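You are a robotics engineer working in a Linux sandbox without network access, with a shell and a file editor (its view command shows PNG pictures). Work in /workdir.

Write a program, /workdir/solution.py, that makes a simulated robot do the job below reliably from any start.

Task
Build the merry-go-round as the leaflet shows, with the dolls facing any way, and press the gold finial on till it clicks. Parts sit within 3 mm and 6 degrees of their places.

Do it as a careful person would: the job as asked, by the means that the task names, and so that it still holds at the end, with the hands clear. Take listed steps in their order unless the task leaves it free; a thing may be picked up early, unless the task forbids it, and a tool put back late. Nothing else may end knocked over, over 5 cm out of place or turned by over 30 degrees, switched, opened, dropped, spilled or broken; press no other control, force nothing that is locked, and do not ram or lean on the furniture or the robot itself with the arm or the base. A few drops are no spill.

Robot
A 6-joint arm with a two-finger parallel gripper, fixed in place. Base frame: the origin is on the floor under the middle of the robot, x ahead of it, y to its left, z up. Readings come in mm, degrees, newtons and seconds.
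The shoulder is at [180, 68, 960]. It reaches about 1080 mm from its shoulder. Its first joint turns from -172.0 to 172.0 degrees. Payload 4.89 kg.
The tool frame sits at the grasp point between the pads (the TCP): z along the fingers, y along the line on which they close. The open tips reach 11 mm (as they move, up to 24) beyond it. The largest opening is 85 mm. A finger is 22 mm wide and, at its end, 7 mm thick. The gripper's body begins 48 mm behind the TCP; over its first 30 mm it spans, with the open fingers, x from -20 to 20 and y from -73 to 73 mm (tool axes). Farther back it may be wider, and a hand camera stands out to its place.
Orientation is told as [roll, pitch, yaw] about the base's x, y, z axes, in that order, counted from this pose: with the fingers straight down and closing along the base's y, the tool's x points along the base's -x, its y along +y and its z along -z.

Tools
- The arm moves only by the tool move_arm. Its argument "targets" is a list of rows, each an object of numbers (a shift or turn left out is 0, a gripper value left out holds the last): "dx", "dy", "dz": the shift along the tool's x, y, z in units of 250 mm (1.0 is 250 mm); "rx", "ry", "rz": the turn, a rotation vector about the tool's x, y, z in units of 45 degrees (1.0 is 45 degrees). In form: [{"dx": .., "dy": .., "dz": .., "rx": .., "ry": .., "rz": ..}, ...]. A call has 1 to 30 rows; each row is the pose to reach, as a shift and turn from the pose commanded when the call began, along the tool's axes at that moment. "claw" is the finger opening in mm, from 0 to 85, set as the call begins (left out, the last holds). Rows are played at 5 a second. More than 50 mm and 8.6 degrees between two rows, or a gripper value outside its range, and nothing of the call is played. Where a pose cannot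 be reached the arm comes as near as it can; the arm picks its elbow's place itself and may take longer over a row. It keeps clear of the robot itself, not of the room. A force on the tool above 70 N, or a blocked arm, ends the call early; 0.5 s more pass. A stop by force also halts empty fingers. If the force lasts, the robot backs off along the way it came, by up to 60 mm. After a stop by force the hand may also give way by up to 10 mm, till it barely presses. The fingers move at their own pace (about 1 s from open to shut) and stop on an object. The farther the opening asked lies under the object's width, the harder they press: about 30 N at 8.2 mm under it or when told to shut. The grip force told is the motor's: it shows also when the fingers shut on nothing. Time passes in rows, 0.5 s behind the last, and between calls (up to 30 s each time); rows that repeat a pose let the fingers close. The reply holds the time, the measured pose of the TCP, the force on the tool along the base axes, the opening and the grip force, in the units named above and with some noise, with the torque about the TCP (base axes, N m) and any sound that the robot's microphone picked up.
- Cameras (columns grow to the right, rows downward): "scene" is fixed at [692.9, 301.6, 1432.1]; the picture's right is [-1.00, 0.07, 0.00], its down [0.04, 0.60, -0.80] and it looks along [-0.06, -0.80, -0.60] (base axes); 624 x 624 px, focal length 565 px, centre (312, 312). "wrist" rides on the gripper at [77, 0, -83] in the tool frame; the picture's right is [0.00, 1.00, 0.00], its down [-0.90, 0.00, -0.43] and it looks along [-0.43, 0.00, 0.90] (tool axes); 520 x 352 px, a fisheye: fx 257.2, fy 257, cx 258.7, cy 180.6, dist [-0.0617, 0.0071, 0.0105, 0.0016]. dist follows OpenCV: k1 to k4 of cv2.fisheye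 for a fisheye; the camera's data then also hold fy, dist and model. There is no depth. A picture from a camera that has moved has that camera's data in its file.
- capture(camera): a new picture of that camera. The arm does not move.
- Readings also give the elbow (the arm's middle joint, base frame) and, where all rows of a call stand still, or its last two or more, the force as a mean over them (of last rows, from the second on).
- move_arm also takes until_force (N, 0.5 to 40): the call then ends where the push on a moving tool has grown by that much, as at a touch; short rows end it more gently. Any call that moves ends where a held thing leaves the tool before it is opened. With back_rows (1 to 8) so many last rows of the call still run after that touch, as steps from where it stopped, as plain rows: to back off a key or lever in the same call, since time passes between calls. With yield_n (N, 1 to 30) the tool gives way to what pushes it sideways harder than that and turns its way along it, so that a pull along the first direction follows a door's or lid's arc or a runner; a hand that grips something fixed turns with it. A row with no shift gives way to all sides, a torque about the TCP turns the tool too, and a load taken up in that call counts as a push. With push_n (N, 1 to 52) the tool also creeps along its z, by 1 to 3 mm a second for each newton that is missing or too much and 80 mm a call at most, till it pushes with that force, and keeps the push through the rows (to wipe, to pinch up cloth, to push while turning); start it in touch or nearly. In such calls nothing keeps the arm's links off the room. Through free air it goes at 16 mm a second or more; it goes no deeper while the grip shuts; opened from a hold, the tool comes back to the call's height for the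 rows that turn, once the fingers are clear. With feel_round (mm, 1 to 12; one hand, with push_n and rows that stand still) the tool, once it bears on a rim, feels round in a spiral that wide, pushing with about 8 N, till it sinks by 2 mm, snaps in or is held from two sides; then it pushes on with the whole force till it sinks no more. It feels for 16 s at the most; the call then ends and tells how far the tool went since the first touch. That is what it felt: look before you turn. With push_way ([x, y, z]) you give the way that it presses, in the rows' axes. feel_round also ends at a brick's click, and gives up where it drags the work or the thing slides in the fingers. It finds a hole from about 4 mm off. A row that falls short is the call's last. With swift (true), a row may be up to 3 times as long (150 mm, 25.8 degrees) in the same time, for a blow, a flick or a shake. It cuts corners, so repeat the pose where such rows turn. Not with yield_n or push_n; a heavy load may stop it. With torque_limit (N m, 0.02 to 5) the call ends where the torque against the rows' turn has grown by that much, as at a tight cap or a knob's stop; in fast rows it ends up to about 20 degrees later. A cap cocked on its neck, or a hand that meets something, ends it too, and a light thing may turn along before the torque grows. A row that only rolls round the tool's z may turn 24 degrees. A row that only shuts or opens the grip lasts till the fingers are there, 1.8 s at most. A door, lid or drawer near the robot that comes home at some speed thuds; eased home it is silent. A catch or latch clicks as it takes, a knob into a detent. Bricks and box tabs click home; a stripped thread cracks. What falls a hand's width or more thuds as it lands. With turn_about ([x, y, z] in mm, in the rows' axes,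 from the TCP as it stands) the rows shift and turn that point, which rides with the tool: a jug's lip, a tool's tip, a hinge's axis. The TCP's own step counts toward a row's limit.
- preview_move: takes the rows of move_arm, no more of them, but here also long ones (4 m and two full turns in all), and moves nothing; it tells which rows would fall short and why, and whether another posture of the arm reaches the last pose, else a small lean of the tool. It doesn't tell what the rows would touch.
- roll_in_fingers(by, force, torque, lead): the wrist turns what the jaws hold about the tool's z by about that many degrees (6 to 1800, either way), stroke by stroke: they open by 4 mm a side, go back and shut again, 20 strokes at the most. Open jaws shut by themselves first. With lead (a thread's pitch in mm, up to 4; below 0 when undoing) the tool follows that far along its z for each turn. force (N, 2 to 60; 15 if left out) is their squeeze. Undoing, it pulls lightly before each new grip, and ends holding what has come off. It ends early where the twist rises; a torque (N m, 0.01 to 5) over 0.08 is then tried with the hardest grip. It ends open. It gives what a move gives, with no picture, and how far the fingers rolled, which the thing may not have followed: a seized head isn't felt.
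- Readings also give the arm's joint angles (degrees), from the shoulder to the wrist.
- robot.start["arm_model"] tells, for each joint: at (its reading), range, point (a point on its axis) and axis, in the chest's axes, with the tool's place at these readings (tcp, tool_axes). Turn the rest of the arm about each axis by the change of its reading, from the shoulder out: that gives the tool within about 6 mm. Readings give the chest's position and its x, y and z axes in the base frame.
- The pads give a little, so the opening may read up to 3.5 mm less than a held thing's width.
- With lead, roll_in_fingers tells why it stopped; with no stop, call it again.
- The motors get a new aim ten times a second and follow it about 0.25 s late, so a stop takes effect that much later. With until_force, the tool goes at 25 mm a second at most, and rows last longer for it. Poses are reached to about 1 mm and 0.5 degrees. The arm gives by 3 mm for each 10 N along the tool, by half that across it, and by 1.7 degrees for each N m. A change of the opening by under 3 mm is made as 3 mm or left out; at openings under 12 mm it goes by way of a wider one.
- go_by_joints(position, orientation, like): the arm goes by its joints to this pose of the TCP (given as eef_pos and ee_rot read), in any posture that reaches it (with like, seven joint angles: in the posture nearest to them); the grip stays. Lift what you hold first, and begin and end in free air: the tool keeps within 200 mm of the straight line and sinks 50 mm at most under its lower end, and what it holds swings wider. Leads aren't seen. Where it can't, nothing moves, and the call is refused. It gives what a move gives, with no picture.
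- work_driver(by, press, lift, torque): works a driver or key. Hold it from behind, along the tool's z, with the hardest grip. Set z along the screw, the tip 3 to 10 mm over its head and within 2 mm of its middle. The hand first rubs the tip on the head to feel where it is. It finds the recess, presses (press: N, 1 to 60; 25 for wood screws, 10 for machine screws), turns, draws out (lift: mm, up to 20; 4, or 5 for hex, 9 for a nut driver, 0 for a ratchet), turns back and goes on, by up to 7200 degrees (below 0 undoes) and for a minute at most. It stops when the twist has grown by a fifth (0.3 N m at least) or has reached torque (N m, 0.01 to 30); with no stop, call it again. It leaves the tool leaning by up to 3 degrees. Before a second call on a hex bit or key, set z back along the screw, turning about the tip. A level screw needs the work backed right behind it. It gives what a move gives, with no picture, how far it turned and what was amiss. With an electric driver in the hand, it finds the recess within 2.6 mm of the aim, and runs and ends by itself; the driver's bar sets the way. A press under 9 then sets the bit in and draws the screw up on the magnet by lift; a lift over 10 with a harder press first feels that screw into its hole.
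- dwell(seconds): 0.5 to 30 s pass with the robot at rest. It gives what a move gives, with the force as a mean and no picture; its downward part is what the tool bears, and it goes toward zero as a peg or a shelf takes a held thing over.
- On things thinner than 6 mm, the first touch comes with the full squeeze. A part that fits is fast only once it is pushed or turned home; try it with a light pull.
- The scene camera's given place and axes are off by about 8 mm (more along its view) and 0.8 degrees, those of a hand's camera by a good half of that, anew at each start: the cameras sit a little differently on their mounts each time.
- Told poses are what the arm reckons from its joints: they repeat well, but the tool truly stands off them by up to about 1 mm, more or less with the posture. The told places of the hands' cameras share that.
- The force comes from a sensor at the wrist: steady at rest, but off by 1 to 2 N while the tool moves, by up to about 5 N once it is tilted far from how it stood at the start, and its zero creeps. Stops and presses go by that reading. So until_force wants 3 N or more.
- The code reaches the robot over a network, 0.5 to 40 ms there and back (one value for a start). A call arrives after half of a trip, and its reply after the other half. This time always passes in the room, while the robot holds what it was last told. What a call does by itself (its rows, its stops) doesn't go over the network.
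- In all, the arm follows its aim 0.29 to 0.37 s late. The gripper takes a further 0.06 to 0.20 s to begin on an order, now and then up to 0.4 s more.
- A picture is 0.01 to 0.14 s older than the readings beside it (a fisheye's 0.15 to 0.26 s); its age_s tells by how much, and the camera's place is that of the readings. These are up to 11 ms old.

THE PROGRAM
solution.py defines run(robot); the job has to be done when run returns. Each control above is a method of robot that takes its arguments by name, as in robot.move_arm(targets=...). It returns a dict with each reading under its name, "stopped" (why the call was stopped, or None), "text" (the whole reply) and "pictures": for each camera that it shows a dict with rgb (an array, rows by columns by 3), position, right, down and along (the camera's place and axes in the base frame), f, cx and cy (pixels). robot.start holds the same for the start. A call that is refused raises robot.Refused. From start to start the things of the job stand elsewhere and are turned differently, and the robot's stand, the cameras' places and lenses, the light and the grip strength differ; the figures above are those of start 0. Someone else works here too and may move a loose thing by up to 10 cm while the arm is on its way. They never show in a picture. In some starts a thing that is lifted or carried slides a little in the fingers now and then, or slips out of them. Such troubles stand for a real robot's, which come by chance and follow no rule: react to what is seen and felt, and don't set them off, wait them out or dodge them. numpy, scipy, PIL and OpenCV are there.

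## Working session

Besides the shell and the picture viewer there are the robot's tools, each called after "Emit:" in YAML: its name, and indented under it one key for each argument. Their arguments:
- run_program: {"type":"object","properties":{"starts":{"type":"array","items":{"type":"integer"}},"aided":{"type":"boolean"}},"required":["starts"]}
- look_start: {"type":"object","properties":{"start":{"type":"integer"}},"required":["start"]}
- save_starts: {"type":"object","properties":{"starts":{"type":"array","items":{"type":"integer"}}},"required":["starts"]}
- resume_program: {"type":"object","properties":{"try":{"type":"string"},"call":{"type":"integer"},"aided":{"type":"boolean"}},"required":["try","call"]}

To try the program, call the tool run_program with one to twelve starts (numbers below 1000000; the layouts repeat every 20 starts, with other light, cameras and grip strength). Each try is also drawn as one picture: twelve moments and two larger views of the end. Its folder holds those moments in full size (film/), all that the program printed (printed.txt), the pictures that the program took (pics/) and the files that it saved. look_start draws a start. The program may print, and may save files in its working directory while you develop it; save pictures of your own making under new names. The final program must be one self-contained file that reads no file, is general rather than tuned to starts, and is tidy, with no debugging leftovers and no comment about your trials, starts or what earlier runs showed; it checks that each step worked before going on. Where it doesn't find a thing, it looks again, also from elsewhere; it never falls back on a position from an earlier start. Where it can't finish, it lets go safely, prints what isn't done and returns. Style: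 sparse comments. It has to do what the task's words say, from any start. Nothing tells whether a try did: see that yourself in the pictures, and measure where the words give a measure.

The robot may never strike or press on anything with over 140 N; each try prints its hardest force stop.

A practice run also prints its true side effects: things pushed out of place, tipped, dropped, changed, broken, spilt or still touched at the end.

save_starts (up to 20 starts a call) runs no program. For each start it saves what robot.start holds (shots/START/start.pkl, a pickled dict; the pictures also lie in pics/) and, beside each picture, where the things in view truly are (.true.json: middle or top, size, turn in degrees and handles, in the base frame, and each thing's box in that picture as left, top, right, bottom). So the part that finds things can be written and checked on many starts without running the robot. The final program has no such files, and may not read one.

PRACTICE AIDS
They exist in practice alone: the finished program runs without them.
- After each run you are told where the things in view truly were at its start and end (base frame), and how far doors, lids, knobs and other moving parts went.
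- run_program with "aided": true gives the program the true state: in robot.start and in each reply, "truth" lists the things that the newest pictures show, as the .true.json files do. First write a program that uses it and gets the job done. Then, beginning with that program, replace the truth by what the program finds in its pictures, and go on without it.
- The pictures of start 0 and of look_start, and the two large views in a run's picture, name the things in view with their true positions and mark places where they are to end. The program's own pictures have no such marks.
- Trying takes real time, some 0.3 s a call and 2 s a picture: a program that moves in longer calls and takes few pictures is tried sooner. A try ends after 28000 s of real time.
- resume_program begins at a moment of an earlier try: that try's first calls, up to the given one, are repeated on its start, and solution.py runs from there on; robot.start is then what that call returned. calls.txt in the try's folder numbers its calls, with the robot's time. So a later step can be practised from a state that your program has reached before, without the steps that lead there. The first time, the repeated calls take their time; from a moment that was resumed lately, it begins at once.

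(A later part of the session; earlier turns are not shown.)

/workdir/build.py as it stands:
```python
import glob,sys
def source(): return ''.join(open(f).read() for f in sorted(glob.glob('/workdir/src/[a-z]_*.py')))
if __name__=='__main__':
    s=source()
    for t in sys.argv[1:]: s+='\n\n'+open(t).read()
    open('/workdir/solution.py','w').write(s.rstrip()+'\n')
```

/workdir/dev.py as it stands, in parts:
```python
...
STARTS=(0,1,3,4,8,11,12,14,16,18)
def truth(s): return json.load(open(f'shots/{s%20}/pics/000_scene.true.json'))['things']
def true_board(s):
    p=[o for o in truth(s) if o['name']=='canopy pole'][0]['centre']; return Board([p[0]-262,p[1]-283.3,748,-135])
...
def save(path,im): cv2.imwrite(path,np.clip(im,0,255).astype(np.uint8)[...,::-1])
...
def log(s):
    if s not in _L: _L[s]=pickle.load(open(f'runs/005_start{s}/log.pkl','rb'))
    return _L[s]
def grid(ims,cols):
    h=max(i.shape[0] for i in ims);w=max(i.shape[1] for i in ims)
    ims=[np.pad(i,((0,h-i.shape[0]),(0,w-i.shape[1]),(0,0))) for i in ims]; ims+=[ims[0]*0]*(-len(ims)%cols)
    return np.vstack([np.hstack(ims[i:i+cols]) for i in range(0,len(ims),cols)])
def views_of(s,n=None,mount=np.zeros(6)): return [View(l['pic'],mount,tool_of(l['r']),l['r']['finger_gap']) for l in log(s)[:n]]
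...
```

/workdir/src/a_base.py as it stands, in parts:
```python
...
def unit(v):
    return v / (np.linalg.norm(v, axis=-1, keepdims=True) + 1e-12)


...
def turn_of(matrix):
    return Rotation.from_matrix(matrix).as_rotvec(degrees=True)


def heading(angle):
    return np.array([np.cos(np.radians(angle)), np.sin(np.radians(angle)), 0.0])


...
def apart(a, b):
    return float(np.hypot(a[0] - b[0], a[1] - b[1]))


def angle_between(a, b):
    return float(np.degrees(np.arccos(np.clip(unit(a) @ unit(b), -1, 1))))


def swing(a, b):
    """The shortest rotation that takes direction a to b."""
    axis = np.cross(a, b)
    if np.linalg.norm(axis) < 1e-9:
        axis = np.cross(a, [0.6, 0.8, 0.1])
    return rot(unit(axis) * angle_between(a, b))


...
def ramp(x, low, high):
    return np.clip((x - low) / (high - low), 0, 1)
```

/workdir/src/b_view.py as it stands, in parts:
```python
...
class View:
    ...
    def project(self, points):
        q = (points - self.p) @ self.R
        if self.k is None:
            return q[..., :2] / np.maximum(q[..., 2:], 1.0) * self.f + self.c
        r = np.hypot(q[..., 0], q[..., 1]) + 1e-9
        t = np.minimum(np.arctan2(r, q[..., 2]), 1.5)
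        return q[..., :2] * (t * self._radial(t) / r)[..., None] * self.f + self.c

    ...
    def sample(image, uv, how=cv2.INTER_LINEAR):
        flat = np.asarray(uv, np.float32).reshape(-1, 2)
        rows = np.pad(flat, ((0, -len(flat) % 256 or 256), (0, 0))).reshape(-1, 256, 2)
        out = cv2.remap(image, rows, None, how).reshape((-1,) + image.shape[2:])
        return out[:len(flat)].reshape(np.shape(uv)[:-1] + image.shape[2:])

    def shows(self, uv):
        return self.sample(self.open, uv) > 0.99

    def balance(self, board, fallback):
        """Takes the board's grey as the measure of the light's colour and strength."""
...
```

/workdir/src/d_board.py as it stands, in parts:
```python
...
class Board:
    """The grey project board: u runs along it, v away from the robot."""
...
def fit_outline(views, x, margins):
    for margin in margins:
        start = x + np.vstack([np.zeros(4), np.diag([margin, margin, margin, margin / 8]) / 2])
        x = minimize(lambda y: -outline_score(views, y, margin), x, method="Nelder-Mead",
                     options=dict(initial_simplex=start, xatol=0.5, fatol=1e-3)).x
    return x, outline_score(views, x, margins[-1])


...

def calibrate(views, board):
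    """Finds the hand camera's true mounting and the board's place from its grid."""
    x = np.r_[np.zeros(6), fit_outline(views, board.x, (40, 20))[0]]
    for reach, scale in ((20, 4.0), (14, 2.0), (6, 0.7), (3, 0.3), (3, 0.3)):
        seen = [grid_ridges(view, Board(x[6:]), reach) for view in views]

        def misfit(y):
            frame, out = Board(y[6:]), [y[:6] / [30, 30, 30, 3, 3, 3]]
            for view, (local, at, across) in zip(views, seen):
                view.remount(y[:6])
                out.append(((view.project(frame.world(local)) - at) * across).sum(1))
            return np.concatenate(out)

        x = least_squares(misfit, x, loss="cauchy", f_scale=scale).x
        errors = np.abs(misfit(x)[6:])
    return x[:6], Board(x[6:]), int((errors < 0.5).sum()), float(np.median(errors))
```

```bash
cd /workdir
cat > src/e_parts.py <<'EOF'
# ---------------------------------------------------------------- the parts

def ball(radius, height):
    return [(radius * np.sin(a), height - radius * np.cos(a)) for a in np.linspace(0.15, np.pi - 0.15, 11)]


@dataclass
class Shape:
    """A turned part: convex pieces as (colour, [(radius, height)]), rims as (x, y, height, radius, bright side, facing)."""
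    pieces: list
    rims: list = field(default_factory=list)
    period: float = 0.0
    reversible: bool = False

    def __post_init__(self):
        self.radius = max(r for _, outline in self.pieces for r, _ in outline)
        self.height = max(h for _, outline in self.pieces for _, h in outline)
        turn = np.linspace(0, 2 * np.pi, 96 if self.radius > 30 else 40, endpoint=False)
        self.skins = [np.array([(r * np.cos(a), r * np.sin(a), h) for r, h in outline for a in turn]) for _, outline in self.pieces]


def tube(colour, radius, height, bore):
    rims = [(0, 0, height, bore, -1, 1), (0, 0, 0, bore, -1, -1)]
    if colour == "white":
        rims += [(0, 0, height, radius, 1, 1), (0, 0, 0, radius, 1, -1)]
    return Shape([(colour, [(radius, 0), (radius, height)])], rims, reversible=True)


def tub(colour):
    return Shape([(colour, [(20, 0), (20, 22)])], [(0, 0, 22, 12, -1, 1)])


def doll(colour):
    return Shape([(colour, [(10, 0), (11, 14), (10.5, 26), (7, 37)]), ("warm", ball(9.5, 46.5))])


DECK_TOP, SEAT_CIRCLE, POLE_CIRCLE = 16.0, 54.0, 76.0
AXLE_TOP, PLINTH_TOP = 178.0, 22.0

SHAPES = {
    "plinth": Shape([("teal", [(68, 0), (68, 12), (60, 16), (30, 21), (6, PLINTH_TOP)]),
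                     ("warm", [(5, PLINTH_TOP), (5, AXLE_TOP - 8), (4, AXLE_TOP)])]),
    "ring": tube("white", 20, 8, 5.5),
    "deck": Shape([("wood", [(89, 0), (89, DECK_TOP)]), (None, [(15, DECK_TOP), (15, 32)])],
                  [(0, 0, DECK_TOP, 89, 1, 1), (0, 0, 32, 5.5, -1, 1)]
                  + [(*(POLE_CIRCLE * heading(45 + 90 * i))[:2], DECK_TOP, 5.5, -1, 1) for i in range(4)], period=90),
    "column": tube("yellow", 15, 57, 5.5),
    "red tub": tub("red"),
    "blue tub": tub("blue"),
    "yellow doll": doll("yellow"),
    "green doll": doll("green"),
    "pole": Shape([("white", [(5, 0), (5, 85)])], reversible=True),
    "canopy": Shape([("canopy", [(94, 0), (94, 10), (16, 36)]), (None, [(15, 36), (15, 50)])], [(0, 0, 50, 5.5, -1, 1)], period=60),
    "collar": tube("blue", 13, 10, 5.5),
    "finial": Shape([("yellow", [(8, 0), (11.5, 4), (13, 10), (13, 13), (11, 20), (7, 26)]), ("yellow", [(7, 26), (1, 36)])], [(0, 0, 0, 4, -1, -1)]),
}


@dataclass(eq=False)
class Part:
    """A part's pose: p is the middle of its foot, R's third column its axis."""
    kind: str
    p: np.ndarray
    R: np.ndarray
    score: float = 0.0
    stance: str = "upright"

    @property
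    def shape(self):
        return SHAPES[self.kind]

    @property
    def axis(self):
        return self.R[:, 2]

    @property
    def middle(self):
        return self.at(self.shape.height / 2)

    def at(self, height):
        return self.p + self.axis * height

    def world(self, local):
        return local @ self.R.T + self.p

    def carried(self, p, R):
        return replace(self, p=R @ self.p + p, R=R @ self.R)

    def within(self, p, R):
        return replace(self, p=R.T @ (self.p - p), R=R.T @ self.R)


def outlines(part, eye):
    """Each piece's outline as seen from a point: (corners in a flat view, corners on the part)."""
    toward = unit(part.middle - eye)
    if part.shape.radius > 30 and np.linalg.norm(part.middle - eye) < 220:
        toward = unit(toward + unit(-part.axis * np.sign((eye - part.p) @ part.axis)))
    frame = swing(UP, toward)

    def flat(points):
        q = (points - eye) @ frame
        return (q[:, :2] / np.maximum(q[:, 2:], 0.05 * np.linalg.norm(q, axis=1, keepdims=True)) * 1000).astype(np.float32)

    hulls = []
    for skin in part.shape.skins:
        seen = flat(part.world(skin))
        order = cv2.convexHull(seen, returnPoints=False)[:, 0]
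        hulls.append((seen[order], skin[order]))
    return flat, hulls


def inside(hull, points, margin=0.0):
    edge = unit(np.roll(hull, -1, 0) - hull)
    offset = points[:, None] - hull
    return (edge[:, 0] * offset[..., 1] - edge[:, 1] * offset[..., 0]).min(1) > -margin


def contour_points(view, part, spacing):
    """The part's visible edges: (colour or None for a rim, points on the part, pixels, outward normals)."""
    flat, hulls = outlines(part, view.p)
    eye = (view.p - part.p) @ part.R
    scale = view.f[0] / np.linalg.norm(part.middle - view.p)
    order = np.argsort([abs(np.clip(eye[2], s[:, 2].min(), s[:, 2].max()) - eye[2]) for s in part.shape.skins])
    found = []

    def add(colour, points, tangents, sign, keep):
        uv = view.project(part.world(points))
        t = unit(view.project(part.world(points + 0.2 * tangents)) - uv)
        found.append((colour, points[keep], uv[keep], (sign * t[:, ::-1] * [1, -1])[keep]))

    for x, y, h, r, bright, facing in part.shape.rims:
        if facing * unit(eye - [x, y, h])[2] > 0.4:
            a = np.linspace(0, 2 * np.pi, int(np.clip(2 * np.pi * r * scale / spacing, 12, 80)), endpoint=False)
            points = np.stack([x + r * np.cos(a), y + r * np.sin(a), h + 0 * a], 1)
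            keep = np.ones(len(a), bool)
            for (hull, _), skin in zip(hulls, part.shape.skins):
                if facing > 0 and skin[:, 2].min() >= h - 0.1:
                    keep &= ~inside(hull, flat(part.world(points)), 15)
            add(None, points, np.stack([-np.sin(a), np.cos(a), 0 * a], 1), -facing * bright, keep)
    for i, ((colour, _), (hull, corners)) in enumerate(zip(part.shape.pieces, hulls)):
        if colour:
            run = np.r_[0, np.cumsum(np.linalg.norm(np.roll(hull, -1, 0) - hull, axis=1))]
            marks = np.linspace(0, run[-1], int(np.clip(run[-1] * view.f[0] / 1000 / spacing, 16, 90)), endpoint=False)
            k = np.searchsorted(run, marks, side="right") - 1
            step = (np.roll(corners, -1, 0) - corners)[k]
            points = corners[k] + step * ((marks - run[k]) / np.diff(run)[k])[:, None]
            keep = np.ones(len(k), bool)
            for j, (other, _) in enumerate(hulls):
                behind = list(order).index(j) > list(order).index(i)
                if j != i and not (behind and part.shape.pieces[j][0] == "teal"):
                    keep &= ~inside(other, flat(part.world(points)), 500 / view.f[0])
            add(colour, points, unit(step), 1, keep)
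    return [entry for entry in found if len(entry[1])]


def measure_edges(view, part, reach, others):
    """Looks across each expected edge for the true one."""
    steps = np.arange(-reach - 4, reach + 4.1, 0.5)
    out = []
    for colour, points, uv, normal in contour_points(view, part, 3.0):
        keep = view.shows(uv + 3 * normal) & view.shows(uv - 3 * normal)
        for other in others:
            flat, hulls = outlines(other, view.p)
            for (hull, corners) in hulls:
                where = part.world(points)
                nearer = np.linalg.norm(other.world(corners.mean(0)) - view.p) < np.linalg.norm(where - view.p, axis=1)
                if other.shape.radius > 30:
                    nearer = where[:, 2] < other.world(corners)[:, 2].max() - 3
                keep &= ~(nearer & inside(hull, flat(where), 2500 / view.f[0]))
        if not keep.any():
            continue
        points, uv, normal = points[keep], uv[keep], normal[keep]
        strip = uv[:, None, None] + normal[:, None, None] * steps[:, None] + (normal[:, ::-1] * [1, -1])[:, None, None] * np.array([-0.8, 0, 0.8])[:, None, None]
        rgb = view.sample(view.rgb, strip, cv2.INTER_CUBIC).mean(1) / view.grey.mean()
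        slope = ndi.gaussian_filter1d(rgb, 1.6, axis=1, order=1)
        if colour:
            strength = np.linalg.norm(slope, axis=-1)
            member = view.sample(view.colour(colour), strip).mean(1)
        else:
            strength = -slope.sum(-1) / 1.7
            member = 1.8 * np.log(rgb.mean(-1).clip(0.05))
        member = ndi.uniform_filter1d(member, 3, axis=1)
        contrast = (np.roll(member, 4, 1) - np.roll(member, -4, 1)).clip(0, 1)
        peak = (strength >= np.roll(strength, 1, 1)) & (strength > np.roll(strength, -1, 1)) & (np.abs(steps) <= reach)
        merit = np.sqrt(strength.clip(0)) * contrast * peak * (1 - 0.4 * (steps / reach) ** 2)
        rows, i = np.arange(len(uv)), merit[:, 1:-1].argmax(1) + 1
        a, b, c = strength[rows, i - 1], strength[rows, i], strength[rows, i + 1]
        offset = steps[i] + 0.25 * (a - c) / np.minimum(a - 2 * b + c, -1e-9)
        good = (merit[rows, i] > 0) & (contrast[rows, i] > 0.25) & (b > 0.012)
        out.append((points, normal, np.where(good, offset, 0), good * ramp(contrast[rows, i], 0.0, 0.6), np.full(len(uv), bool(colour))))
    return [np.concatenate(column) for column in zip(*out)] if out else None


def refine(part, views, prior, reaches=(8, 6, 4, 3, 2, 2), others=()):
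    """Fits a part's pose to its edges. prior(part) gives the likely pose, a frame and the spreads in that frame."""
    others = [other for other in others if other.kind != part.kind or apart(other.p, part.p) > 8]
    swell = 0.0
    for reach in reaches:
        likely, frame, spread = prior(part)
        pivot = part.middle
        tilt = turn_of(part.R @ likely.R.T) if part.shape.period else turn_of(swing(likely.axis, part.axis))
        stiff = np.zeros((7, 7))
        stiff[:3, :3] = stiff[3:6, 3:6] = frame.T
        stiff[6, 6] = 1
        stiff /= np.r_[spread, 0.4][:, None]
        strain = stiff @ np.r_[pivot - likely.middle, tilt, swell]
        rows, wanted, trust, hits, expected = [], [], [], 0.0, 0.0
        for view in views:
            near = [o for o in others if angle_between(o.middle - view.p, pivot - view.p) < np.degrees(
                (o.shape.height + 2 * o.shape.radius) / 1.5 / np.linalg.norm(o.middle - view.p)
                + (part.shape.height + 2 * part.shape.radius) / 2 / np.linalg.norm(pivot - view.p))]
            edges = measure_edges(view, part, reach, near)
            if edges is None:
                continue
            points, normal, offset, good, outer = edges
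            where = part.world(points)
            uv = view.project(where)
            grad = np.stack([((view.project(where + 0.1 * e) - uv) * normal).sum(1) / 0.1 for e in np.eye(3)], 1)
            rows.append(np.c_[grad, np.radians(np.cross(where - pivot, grad)), outer])
            wanted.append(offset - swell * outer)
            trust.append(good * min(1.0, 20 / (good.sum() + 1e-9)) / 0.4 ** 2)
            hits += ((good > 0) * np.exp(-0.5 * (wanted[-1] / 1.0) ** 2)).sum()
            expected += len(offset)
        if not rows:
            return replace(part, score=0.0)
        J, wanted, trust = np.vstack(rows), np.concatenate(wanted), np.concatenate(trust)
        step = np.zeros(7)
        for width in (reach, reach / 2, reach / 4, reach / 4):
            w = trust / (1 + ((J @ step - wanted) / max(width, 0.6)) ** 2) ** 1.5
            step = np.linalg.solve((J.T * w) @ J + stiff.T @ stiff + 1e-3 * np.eye(7), (J.T * w) @ wanted - stiff.T @ strain)
        turn, swell = rot(step[3:6]), swell + step[6]
        part = replace(part, p=pivot + step[:3] + turn @ (part.p - pivot), R=turn @ part.R, score=hits / (expected + 8))
    return part


def around(likely, shift=(8, 8, 1), turn=(1, 1, 10), frame=np.eye(3)):
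    return lambda part: (likely, frame, np.r_[shift, turn])


EOF
cat >> dev.py <<'EOF'
CAL=pickle.load(open('cal.pkl','rb'))
def calviews(s):
    m,x=CAL[s]; b=Board(x); vs=views_of(s,None,m); g=np.full(3,110.)
    for v in vs: v.balance(b,g); g=v.grey
    return vs,b
NAMES={'bearing ring':'ring','round deck':'deck','striped centre column':'column','yellow peg doll':'yellow doll','green peg doll':'green doll','canopy pole':'pole','striped canopy':'canopy','gold finial':'finial','blue collar':'collar'}
def true_parts(s):
    out=[]
    for o in truth(s):
        k=NAMES.get(o['name'],o['name']); R=rot(UP*o['yaw'])
        out.append((Part(k,np.array(o['centre'])-UP*SHAPES[k].height/2,R),o['tilt']))
    return out
def draw(v,parts,scale=4,box=None,size=None):
    if box is None:
        uv=v.project(np.vstack([p.world(np.vstack(p.shape.skins)) for p in parts])); box=np.r_[uv.min(0)-8,uv.max(0)+8]
    x0,y0,x1,y1=np.clip(np.round(box),0,[v.rgb.shape[1],v.rgb.shape[0]]*2).astype(int)
    if size: scale=size/max(x1-x0,y1-y0)
    im=cv2.resize(v.rgb[y0:y1,x0:x1],None,fx=scale,fy=scale,interpolation=cv2.INTER_CUBIC).clip(0,255).astype(np.uint8)
    for p in parts:
        for c,pts,uv,n in contour_points(v,p,3):
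            for a in (uv-[x0,y0]+.5)*scale-.5: cv2.circle(im,tuple(np.round(a*16).astype(int).clip(-30000,30000).tolist()),20,(255,0,255) if c else (0,255,255),-1,cv2.LINE_AA,4)
    return im
def sees(v,p,maxd=330):
    uv=v.project(p.middle[None]); return v.shows(uv)[0] and np.linalg.norm(p.middle-v.p)<maxd
EOF
python3 - <<'EOF'
from dev import *
s=0; vs,b=calviews(s); ims=[]
P=[p for p,t in true_parts(s) if t==0]
P+=[Part('plinth',b.world([0,45,0]),np.eye(3)),Part('finial',np.array([319,-691,761.])+18*heading(40),swing(UP,heading(220)))]
done=set()
for p in P:
    if p.kind in done or p.kind in('blue tub','green doll'): continue
    done.add(p.kind)
    V=sorted([v for v in vs if sees(v,p)],key=lambda v:np.linalg.norm(p.middle-v.p))
    q=refine(p,V,around(p,turn=(1,1,10) if p.kind!='finial' else (10,10,10))); print(p.kind,len(V),q.middle-p.middle,q.axis,round(q.score,2))
    for v in V[:3 if p.kind in('plinth','finial','yellow doll','canopy') else 2]: ims.append(draw(v,[q],size=300))
save('v/a.png',grid(ims,5))
EOF
```

```text
ring 2 [ 0.17 -1.03 -0.96] [-0.  0.  1.] 0.67
deck 2 [-0.9   0.11  0.09] [ 0. -0.  1.] 0.76
column 5 [ 0.32 -0.38  0.4 ] [-0.01 -0.    1.  ] 0.67
red tub 5 [-0.54 -0.84  0.33] [-0.   -0.01  1.  ] 0.84
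yellow doll 9 [-0.25 -0.25 -0.19] [0. 0. 1.] 0.64
pole 3 [-0.91 -0.07 -1.06] [0.01 0.   1.  ] 0.55
canopy 3 [-1.31 -0.05  1.68] [0. 0. 1.] 0.73
plinth 4 [-1.07  1.71  1.85] [-0.01  0.01  1.  ] 0.63
finial 7 [-0.73 -0.99  1.47] [-0.85 -0.52  0.08] 0.59
```

View /workdir/v/a.png

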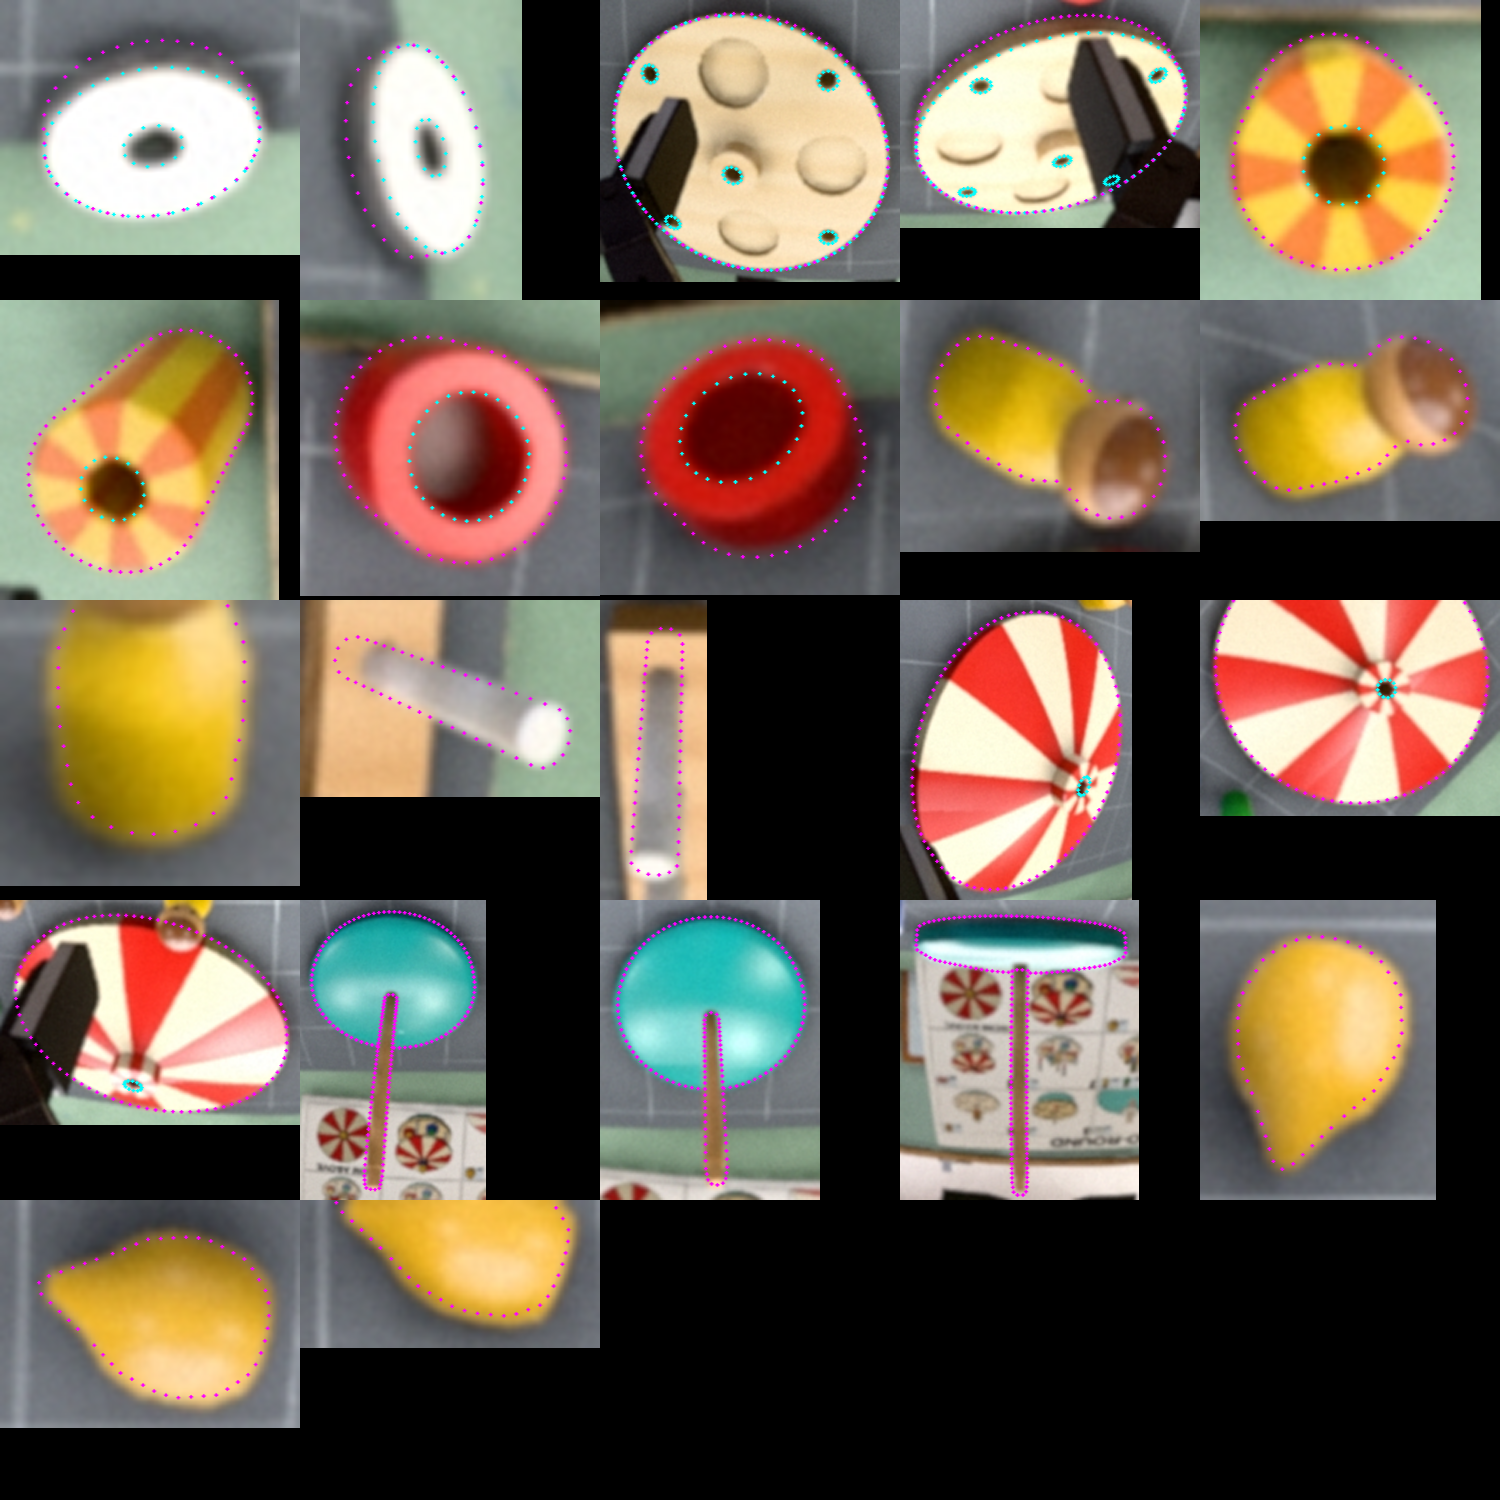

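```bash
cd /workdir
python3 - <<'EOF'
s=open('src/d_board.py').read()
s=s.replace('def calibrate(views, board):','def calibrate(views, board, height=None):')
s=s.replace("[y[:6] / [30, 30, 30, 3, 3, 3]]","[y[:6] / [30, 30, 30, 3, 3, 3]]")
s=s.replace('''    x = np.r_[np.zeros(6), fit_outline(views, board.x, (40, 20))[0]]
''','''    x = np.r_[np.zeros(6), fit_outline(views, board.x, (40, 20))[0]]

    def level(y):
        return y if height is None else np.r_[y[:8], height, y[9]]

''')
s=s.replace("frame, out = Board(y[6:])","frame, out = Board(level(y)[6:])").replace('x = least_squares(misfit, x, loss="cauchy", f_scale=scale).x','x = level(least_squares(misfit, x, loss="cauchy", f_scale=scale).x)')
open('src/d_board.py','w').write(s)
s=open('src/e_parts.py').read()
s=s.replace('''def tub(colour):
    return Shape([(colour, [(20, 0), (20, 22)])], [(0, 0, 22, 12, -1, 1)])


''','').replace('tub("red")','tube("red", 20, 22, 12)').replace('tub("blue")','tube("blue", 20, 22, 12)')
open('src/e_parts.py','w').write(s)
EOF
cat > dims.py <<'EOF'
from dev import *
import dev,sys
cal={}
for s in STARTS:
    vs=views_of(s,6); b=true_board(s)
    for v in vs: v.balance(b,v.grey)
    m,b,n,e=calibrate(vs,b,748.); cal[s]=(m,b.x)
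pickle.dump(cal,open('cal.pkl','wb')); dev.CAL.update(cal)
D={s:calviews(s) for s in STARTS}
def inst(kind):
    for s in STARTS:
        vs,b=D[s]
        if kind=='plinth': P=[Part('plinth',b.world([0,45,0]),np.eye(3))]
        elif kind=='collar': P=[Part(kind,np.array([*c,748.]),np.eye(3)) for k,c in {3:(143,-543),8:(273,-773),18:(118,-759)}.items() if k==s]
        elif kind=='finial':
            P=[]
            for k,c in {0:(319,-691),3:(227,-695),16:(202,-537)}.items():
                if k==s:
                    H=[Part(kind,np.array([*c,761.])-18*heading(a),swing(UP,heading(a))) for a in range(0,360,30)]
                    P=[max([refine(h,[v for v in vs if sees(v,h,300)],around(h,(8,8,3),(20,20,20))) for h in H],key=lambda p:p.score)]; print(s,P[0].axis,P[0].middle,P[0].score)
        else: P=[p for p,t in true_parts(s) if t==0 and p.kind==kind]
        for p in P:
            V=[v for v in vs if sees(v,p,330 if p.shape.radius<30 else 420)]
            if len(V)>1: yield s,p,V
def fit(kind):
    sh=SHAPES[kind]; I=list(inst(kind))
    pr=lambda p:around(p,(8,8,.1),(.1,.1,10)) if kind!='finial' else around(p,(8,8,3),(20,20,20))
    verts=[(i,j) for i,(c,o) in enumerate(sh.pieces) for j in range(len(o))]
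    for it in range(3):
        sh=SHAPES[kind]; n=2*len(verts)+3*len(sh.rims); A=[];B=[]
        for s,p,V in I:
            q=refine(p,V,pr(p)); rows=[];w=[]
            for v in V:
                e=measure_edges(v,q,3,[])
                if e is None: continue
                pts,nrm,off,good,outer=e; wh=q.world(pts); uv=v.project(wh)
                g=np.stack([((v.project(wh+.1*a)-uv)*nrm).sum(1)/.1 for a in np.eye(3)],1); gl=g@q.R
                for P,G,GW,W,o,gd,ou in zip(pts,gl,g,wh,off,good,outer):
                    if gd<.5 or abs(o)>2.5: continue
                    r=np.zeros(n+6); rad=unit(P*[1,1,0]); rr=np.hypot(*P[:2])
                    if ou:
                        i=min([i for i,(c,ol) in enumerate(sh.pieces) if c],key=lambda i:abs(np.interp(P[2],*np.array(sh.pieces[i][1]).T[::-1])-rr)+abs(np.clip(P[2],sh.pieces[i][1][0][1],sh.pieces[i][1][-1][1])-P[2]))
                        hs=[h for _,h in sh.pieces[i][1]]
                        for j in range(len(hs)):
                            t=np.interp(P[2],hs,np.eye(len(hs))[j]); k=verts.index((i,j)); r[2*k]=t*(G@rad); r[2*k+1]=t*G[2]
                    else:
                        k=min(range(len(sh.rims)),key=lambda k:abs(np.hypot(P[0]-sh.rims[k][0],P[1]-sh.rims[k][1])-sh.rims[k][3])+abs(P[2]-sh.rims[k][2])); c=np.array([*sh.rims[k][:2],P[2]])
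                        r[2*len(verts)+3*k:][:3]=G@unit(P-c),G[2],G@unit(c*[1,1,0])
                    r[n:n+2]=GW[:2]
                    if kind=='finial': r[n+2]=GW[2]; r[n+3:]=np.radians(np.cross(W-q.middle,GW))
                    rows.append(r);w.append(o)
            if len(rows)<20: continue
            J=np.array(rows);w=np.array(w); Q=J[:,n:]; Pj=np.linalg.solve(Q.T@Q+1e-3*np.eye(6),Q.T); A.append(J[:,:n]-Q@(Pj@J[:,:n])); B.append(w-Q@(Pj@w))
        A=np.vstack(A);B=np.concatenate(B); x=np.zeros(n); reg=np.r_[np.tile([1.,6],len(verts)),np.ones(3*len(sh.rims))]
        for _ in range(5): w=1/(1+((A@x-B)/.5)**2); x=np.linalg.solve((A.T*w)@A+np.diag(reg),(A.T*w)@B)
        pieces=[(c,[(r+x[2*verts.index((i,j))],h+x[2*verts.index((i,j))+1]) for j,(r,h) in enumerate(o)]) for i,(c,o) in enumerate(sh.pieces)]
        rims=[]
        for k,(a,b,h,r,br,f) in enumerate(sh.rims):
            d=x[2*len(verts)+3*k:][:3]; c=np.array([a,b])+unit(np.array([a,b],float))*d[2]; rims.append((*c,h+d[1],r+d[0],br,f))
        SHAPES[kind]=Shape(pieces,rims,sh.period,sh.reversible)
    print(kind,len(I),round(np.median(np.abs(A@x-B)),2),[[(round(float(r),1),round(float(h),1)) for r,h in o] for c,o in pieces if c],[tuple(round(float(z),1) for z in (np.hypot(r[0],r[1]),r[2],r[3])) for r in rims])
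for k in sys.argv[1:]: fit(k)
EOF
time python3 dims.py plinth ring deck column "red tub" "blue tub" "yellow doll" "green doll" canopy collar finial
```

```text
plinth 10 0.28 [[(69.9, -0.5), (69.8, 11.3), (60.4, 16.2), (30.0, 21.0), (6.0, 22.0)], [(4.6, 21.4), (4.8, 169.8), (3.5, 178.0)]] []
ring 8 0.34 [[(18.3, 0.8), (20.2, 6.9)]] [(0.0, 7.1, 4.8), (0.0, 0.0, 5.5), (0.0, 6.9, 20.1), (0.0, 0.0, 20.0)]
deck 10 0.2 [[(88.3, -0.0), (89.2, 14.7)]] [(0.0, 14.8, 89.2), (0.0, 31.0, 5.0), (76.1, 14.9, 4.8), (75.9, 14.9, 4.8), (76.1, 15.0, 4.9), (76.0, 14.7, 4.8)]
column 6 0.31 [[(14.9, 0.6), (15.1, 56.4)]] [(0.0, 56.5, 5.2), (0.0, 0.0, 5.5)]
red tub 11 0.26 [[(19.5, 0.4), (19.8, 21.2)]] [(0.0, 21.3, 12.0), (0.0, 0.0, 12.0)]
blue tub 18 0.24 [[(19.7, 0.7), (19.7, 21.6)]] [(0.0, 21.4, 11.8), (0.0, 0.0, 12.0)]
yellow doll 14 0.29 [[(11.2, 0.9), (11.3, 14.1), (11.1, 25.4), (7.5, 36.9)], [(1.4, 37.1), (4.0, 37.9), (6.9, 39.2), (9.1, 41.4), (10.0, 43.7), (10.2, 46.1), (9.3, 49.2), (8.2, 51.5), (6.4, 53.7), (4.0, 55.1), (1.4, 55.9)]] []
green doll 20 0.38 [[(10.8, 0.3), (10.7, 14.1), (10.6, 25.6), (6.5, 36.7)], [(1.4, 37.1), (4.1, 37.9), (6.6, 39.3), (9.3, 41.2), (9.9, 43.5), (10.2, 45.7), (9.2, 49.5), (8.2, 51.5), (5.9, 53.5), (3.1, 54.8), (1.1, 55.8)]] []
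canopy 10 0.22 [[(93.5, -0.4), (94.2, 11.3), (17.1, 36.5)]] [(0.0, 49.5, 5.0)]
collar 3 0.32 [[(13.2, 0.2), (13.9, 8.4)]] [(0.0, 9.2, 5.3), (0.0, 0.0, 5.5)]
0 [-0.85 -0.51  0.16] [ 318.78 -691.79  760.47] 0.584528920855186
3 [ 0.98  0.02 -0.21] [ 228.6  -694.89  760.87] 0.7181086002655672
16 [-0.69 -0.73  0.01] [ 202.59 -537.81  761.42] 0.7329101309850844
finial 3 0.33 [[(10.1, 0.2), (12.4, 3.8), (13.7, 9.9), (13.9, 13.2), (12.3, 20.2), (7.6, 26.1)], [(7.3, 26.0), (1.1, 35.3)]] [(0.0, 1.5, 4.8)]
real	1m4.369s
user	1m3.484s
sys	0m2.043s
```

```bash
cd /workdir && ls && cat build.py dev.py && wc -l src/*.py
```

```text
build.py
cal.pkl
core0.py
dev.py
dims.py
mont.py
pics
runs
shots
solution.py
src
start0
v
vis0.py
import glob,sys
def source(): return ''.join(open(f).read() for f in sorted(glob.glob('/workdir/src/[a-z]_*.py')))
if __name__=='__main__':
    s=source()
    for t in sys.argv[1:]: s+='\n\n'+open(t).read()
    open('/workdir/solution.py','w').write(s.rstrip()+'\n')
import build,pickle,json,glob,time
exec(compile(build.source(),'main','exec'))
np.set_printoptions(precision=2,suppress=True,linewidth=200)
STARTS=(0,1,3,4,8,11,12,14,16,18)
def truth(s): return json.load(open(f'shots/{s%20}/pics/000_scene.true.json'))['things']
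def true_board(s):
    p=[o for o in truth(s) if o['name']=='canopy pole'][0]['centre']; return Board([p[0]-262,p[1]-283.3,748,-135])
def tool_of(r): return np.array(r['eef_pos'],float),Rotation.from_euler('xyz',r['ee_rot'],degrees=True).as_matrix()@DOWNWARD
def save(path,im): cv2.imwrite(path,np.clip(im,0,255).astype(np.uint8)[...,::-1])
_L={}
def log(s):
    if s not in _L: _L[s]=pickle.load(open(f'runs/005_start{s}/log.pkl','rb'))
    return _L[s]
def grid(ims,cols):
    h=max(i.shape[0] for i in ims);w=max(i.shape[1] for i in ims)
    ims=[np.pad(i,((0,h-i.shape[0]),(0,w-i.shape[1]),(0,0))) for i in ims]; ims+=[ims[0]*0]*(-len(ims)%cols)
    return np.vstack([np.hstack(ims[i:i+cols]) for i in range(0,len(ims),cols)])
def views_of(s,n=None,mount=np.zeros(6)): return [View(l['pic'],mount,tool_of(l['r']),l['r']['finger_gap']) for l in log(s)[:n]]
def scene_of(s): return View(pickle.load(open(f'shots/{s}/start.pkl','rb'))['pictures']['scene'])
CAL=pickle.load(open('cal.pkl','rb'))
def calviews(s):
    m,x=CAL[s]; b=Board(x); vs=views_of(s,None,m); g=np.full(3,110.)
    for v in vs: v.balance(b,g); g=v.grey
    return vs,b
NAMES={'bearing ring':'ring','round deck':'deck','striped centre column':'column','yellow peg doll':'yellow doll','green peg doll':'green doll','canopy pole':'pole','striped canopy':'canopy','gold finial':'finial','blue collar':'collar'}
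def true_parts(s):
    out=[]
    for o in truth(s):
        k=NAMES.get(o['name'],o['name']); R=rot(UP*o['yaw'])
        out.append((Part(k,np.array(o['centre'])-UP*SHAPES[k].height/2,R),o['tilt']))
    return out
def draw(v,parts,scale=4,box=None,size=None):
    if box is None:
        uv=v.project(np.vstack([p.world(np.vstack(p.shape.skins)) for p in parts])); box=np.r_[uv.min(0)-8,uv.max(0)+8]
    x0,y0,x1,y1=np.clip(np.round(box),0,[v.rgb.shape[1],v.rgb.shape[0]]*2).astype(int)
    if size: scale=size/max(x1-x0,y1-y0)
    im=cv2.resize(v.rgb[y0:y1,x0:x1],None,fx=scale,fy=scale,interpolation=cv2.INTER_CUBIC).clip(0,255).astype(np.uint8)
    for p in parts:
        for c,pts,uv,n in contour_points(v,p,3):
            for a in (uv-[x0,y0]+.5)*scale-.5: cv2.circle(im,tuple(np.round(a*16).astype(int).clip(-30000,30000).tolist()),20,(255,0,255) if c else (0,255,255),-1,cv2.LINE_AA,4)
    return im
def sees(v,p,maxd=330):
    uv=v.project(p.middle[None]); return v.shows(uv)[0] and np.linalg.norm(p.middle-v.p)<maxd
   70 src/a_base.py
  116 src/b_view.py
   28 src/c_hand.py
  117 src/d_board.py
  235 src/e_parts.py
  566 total
```

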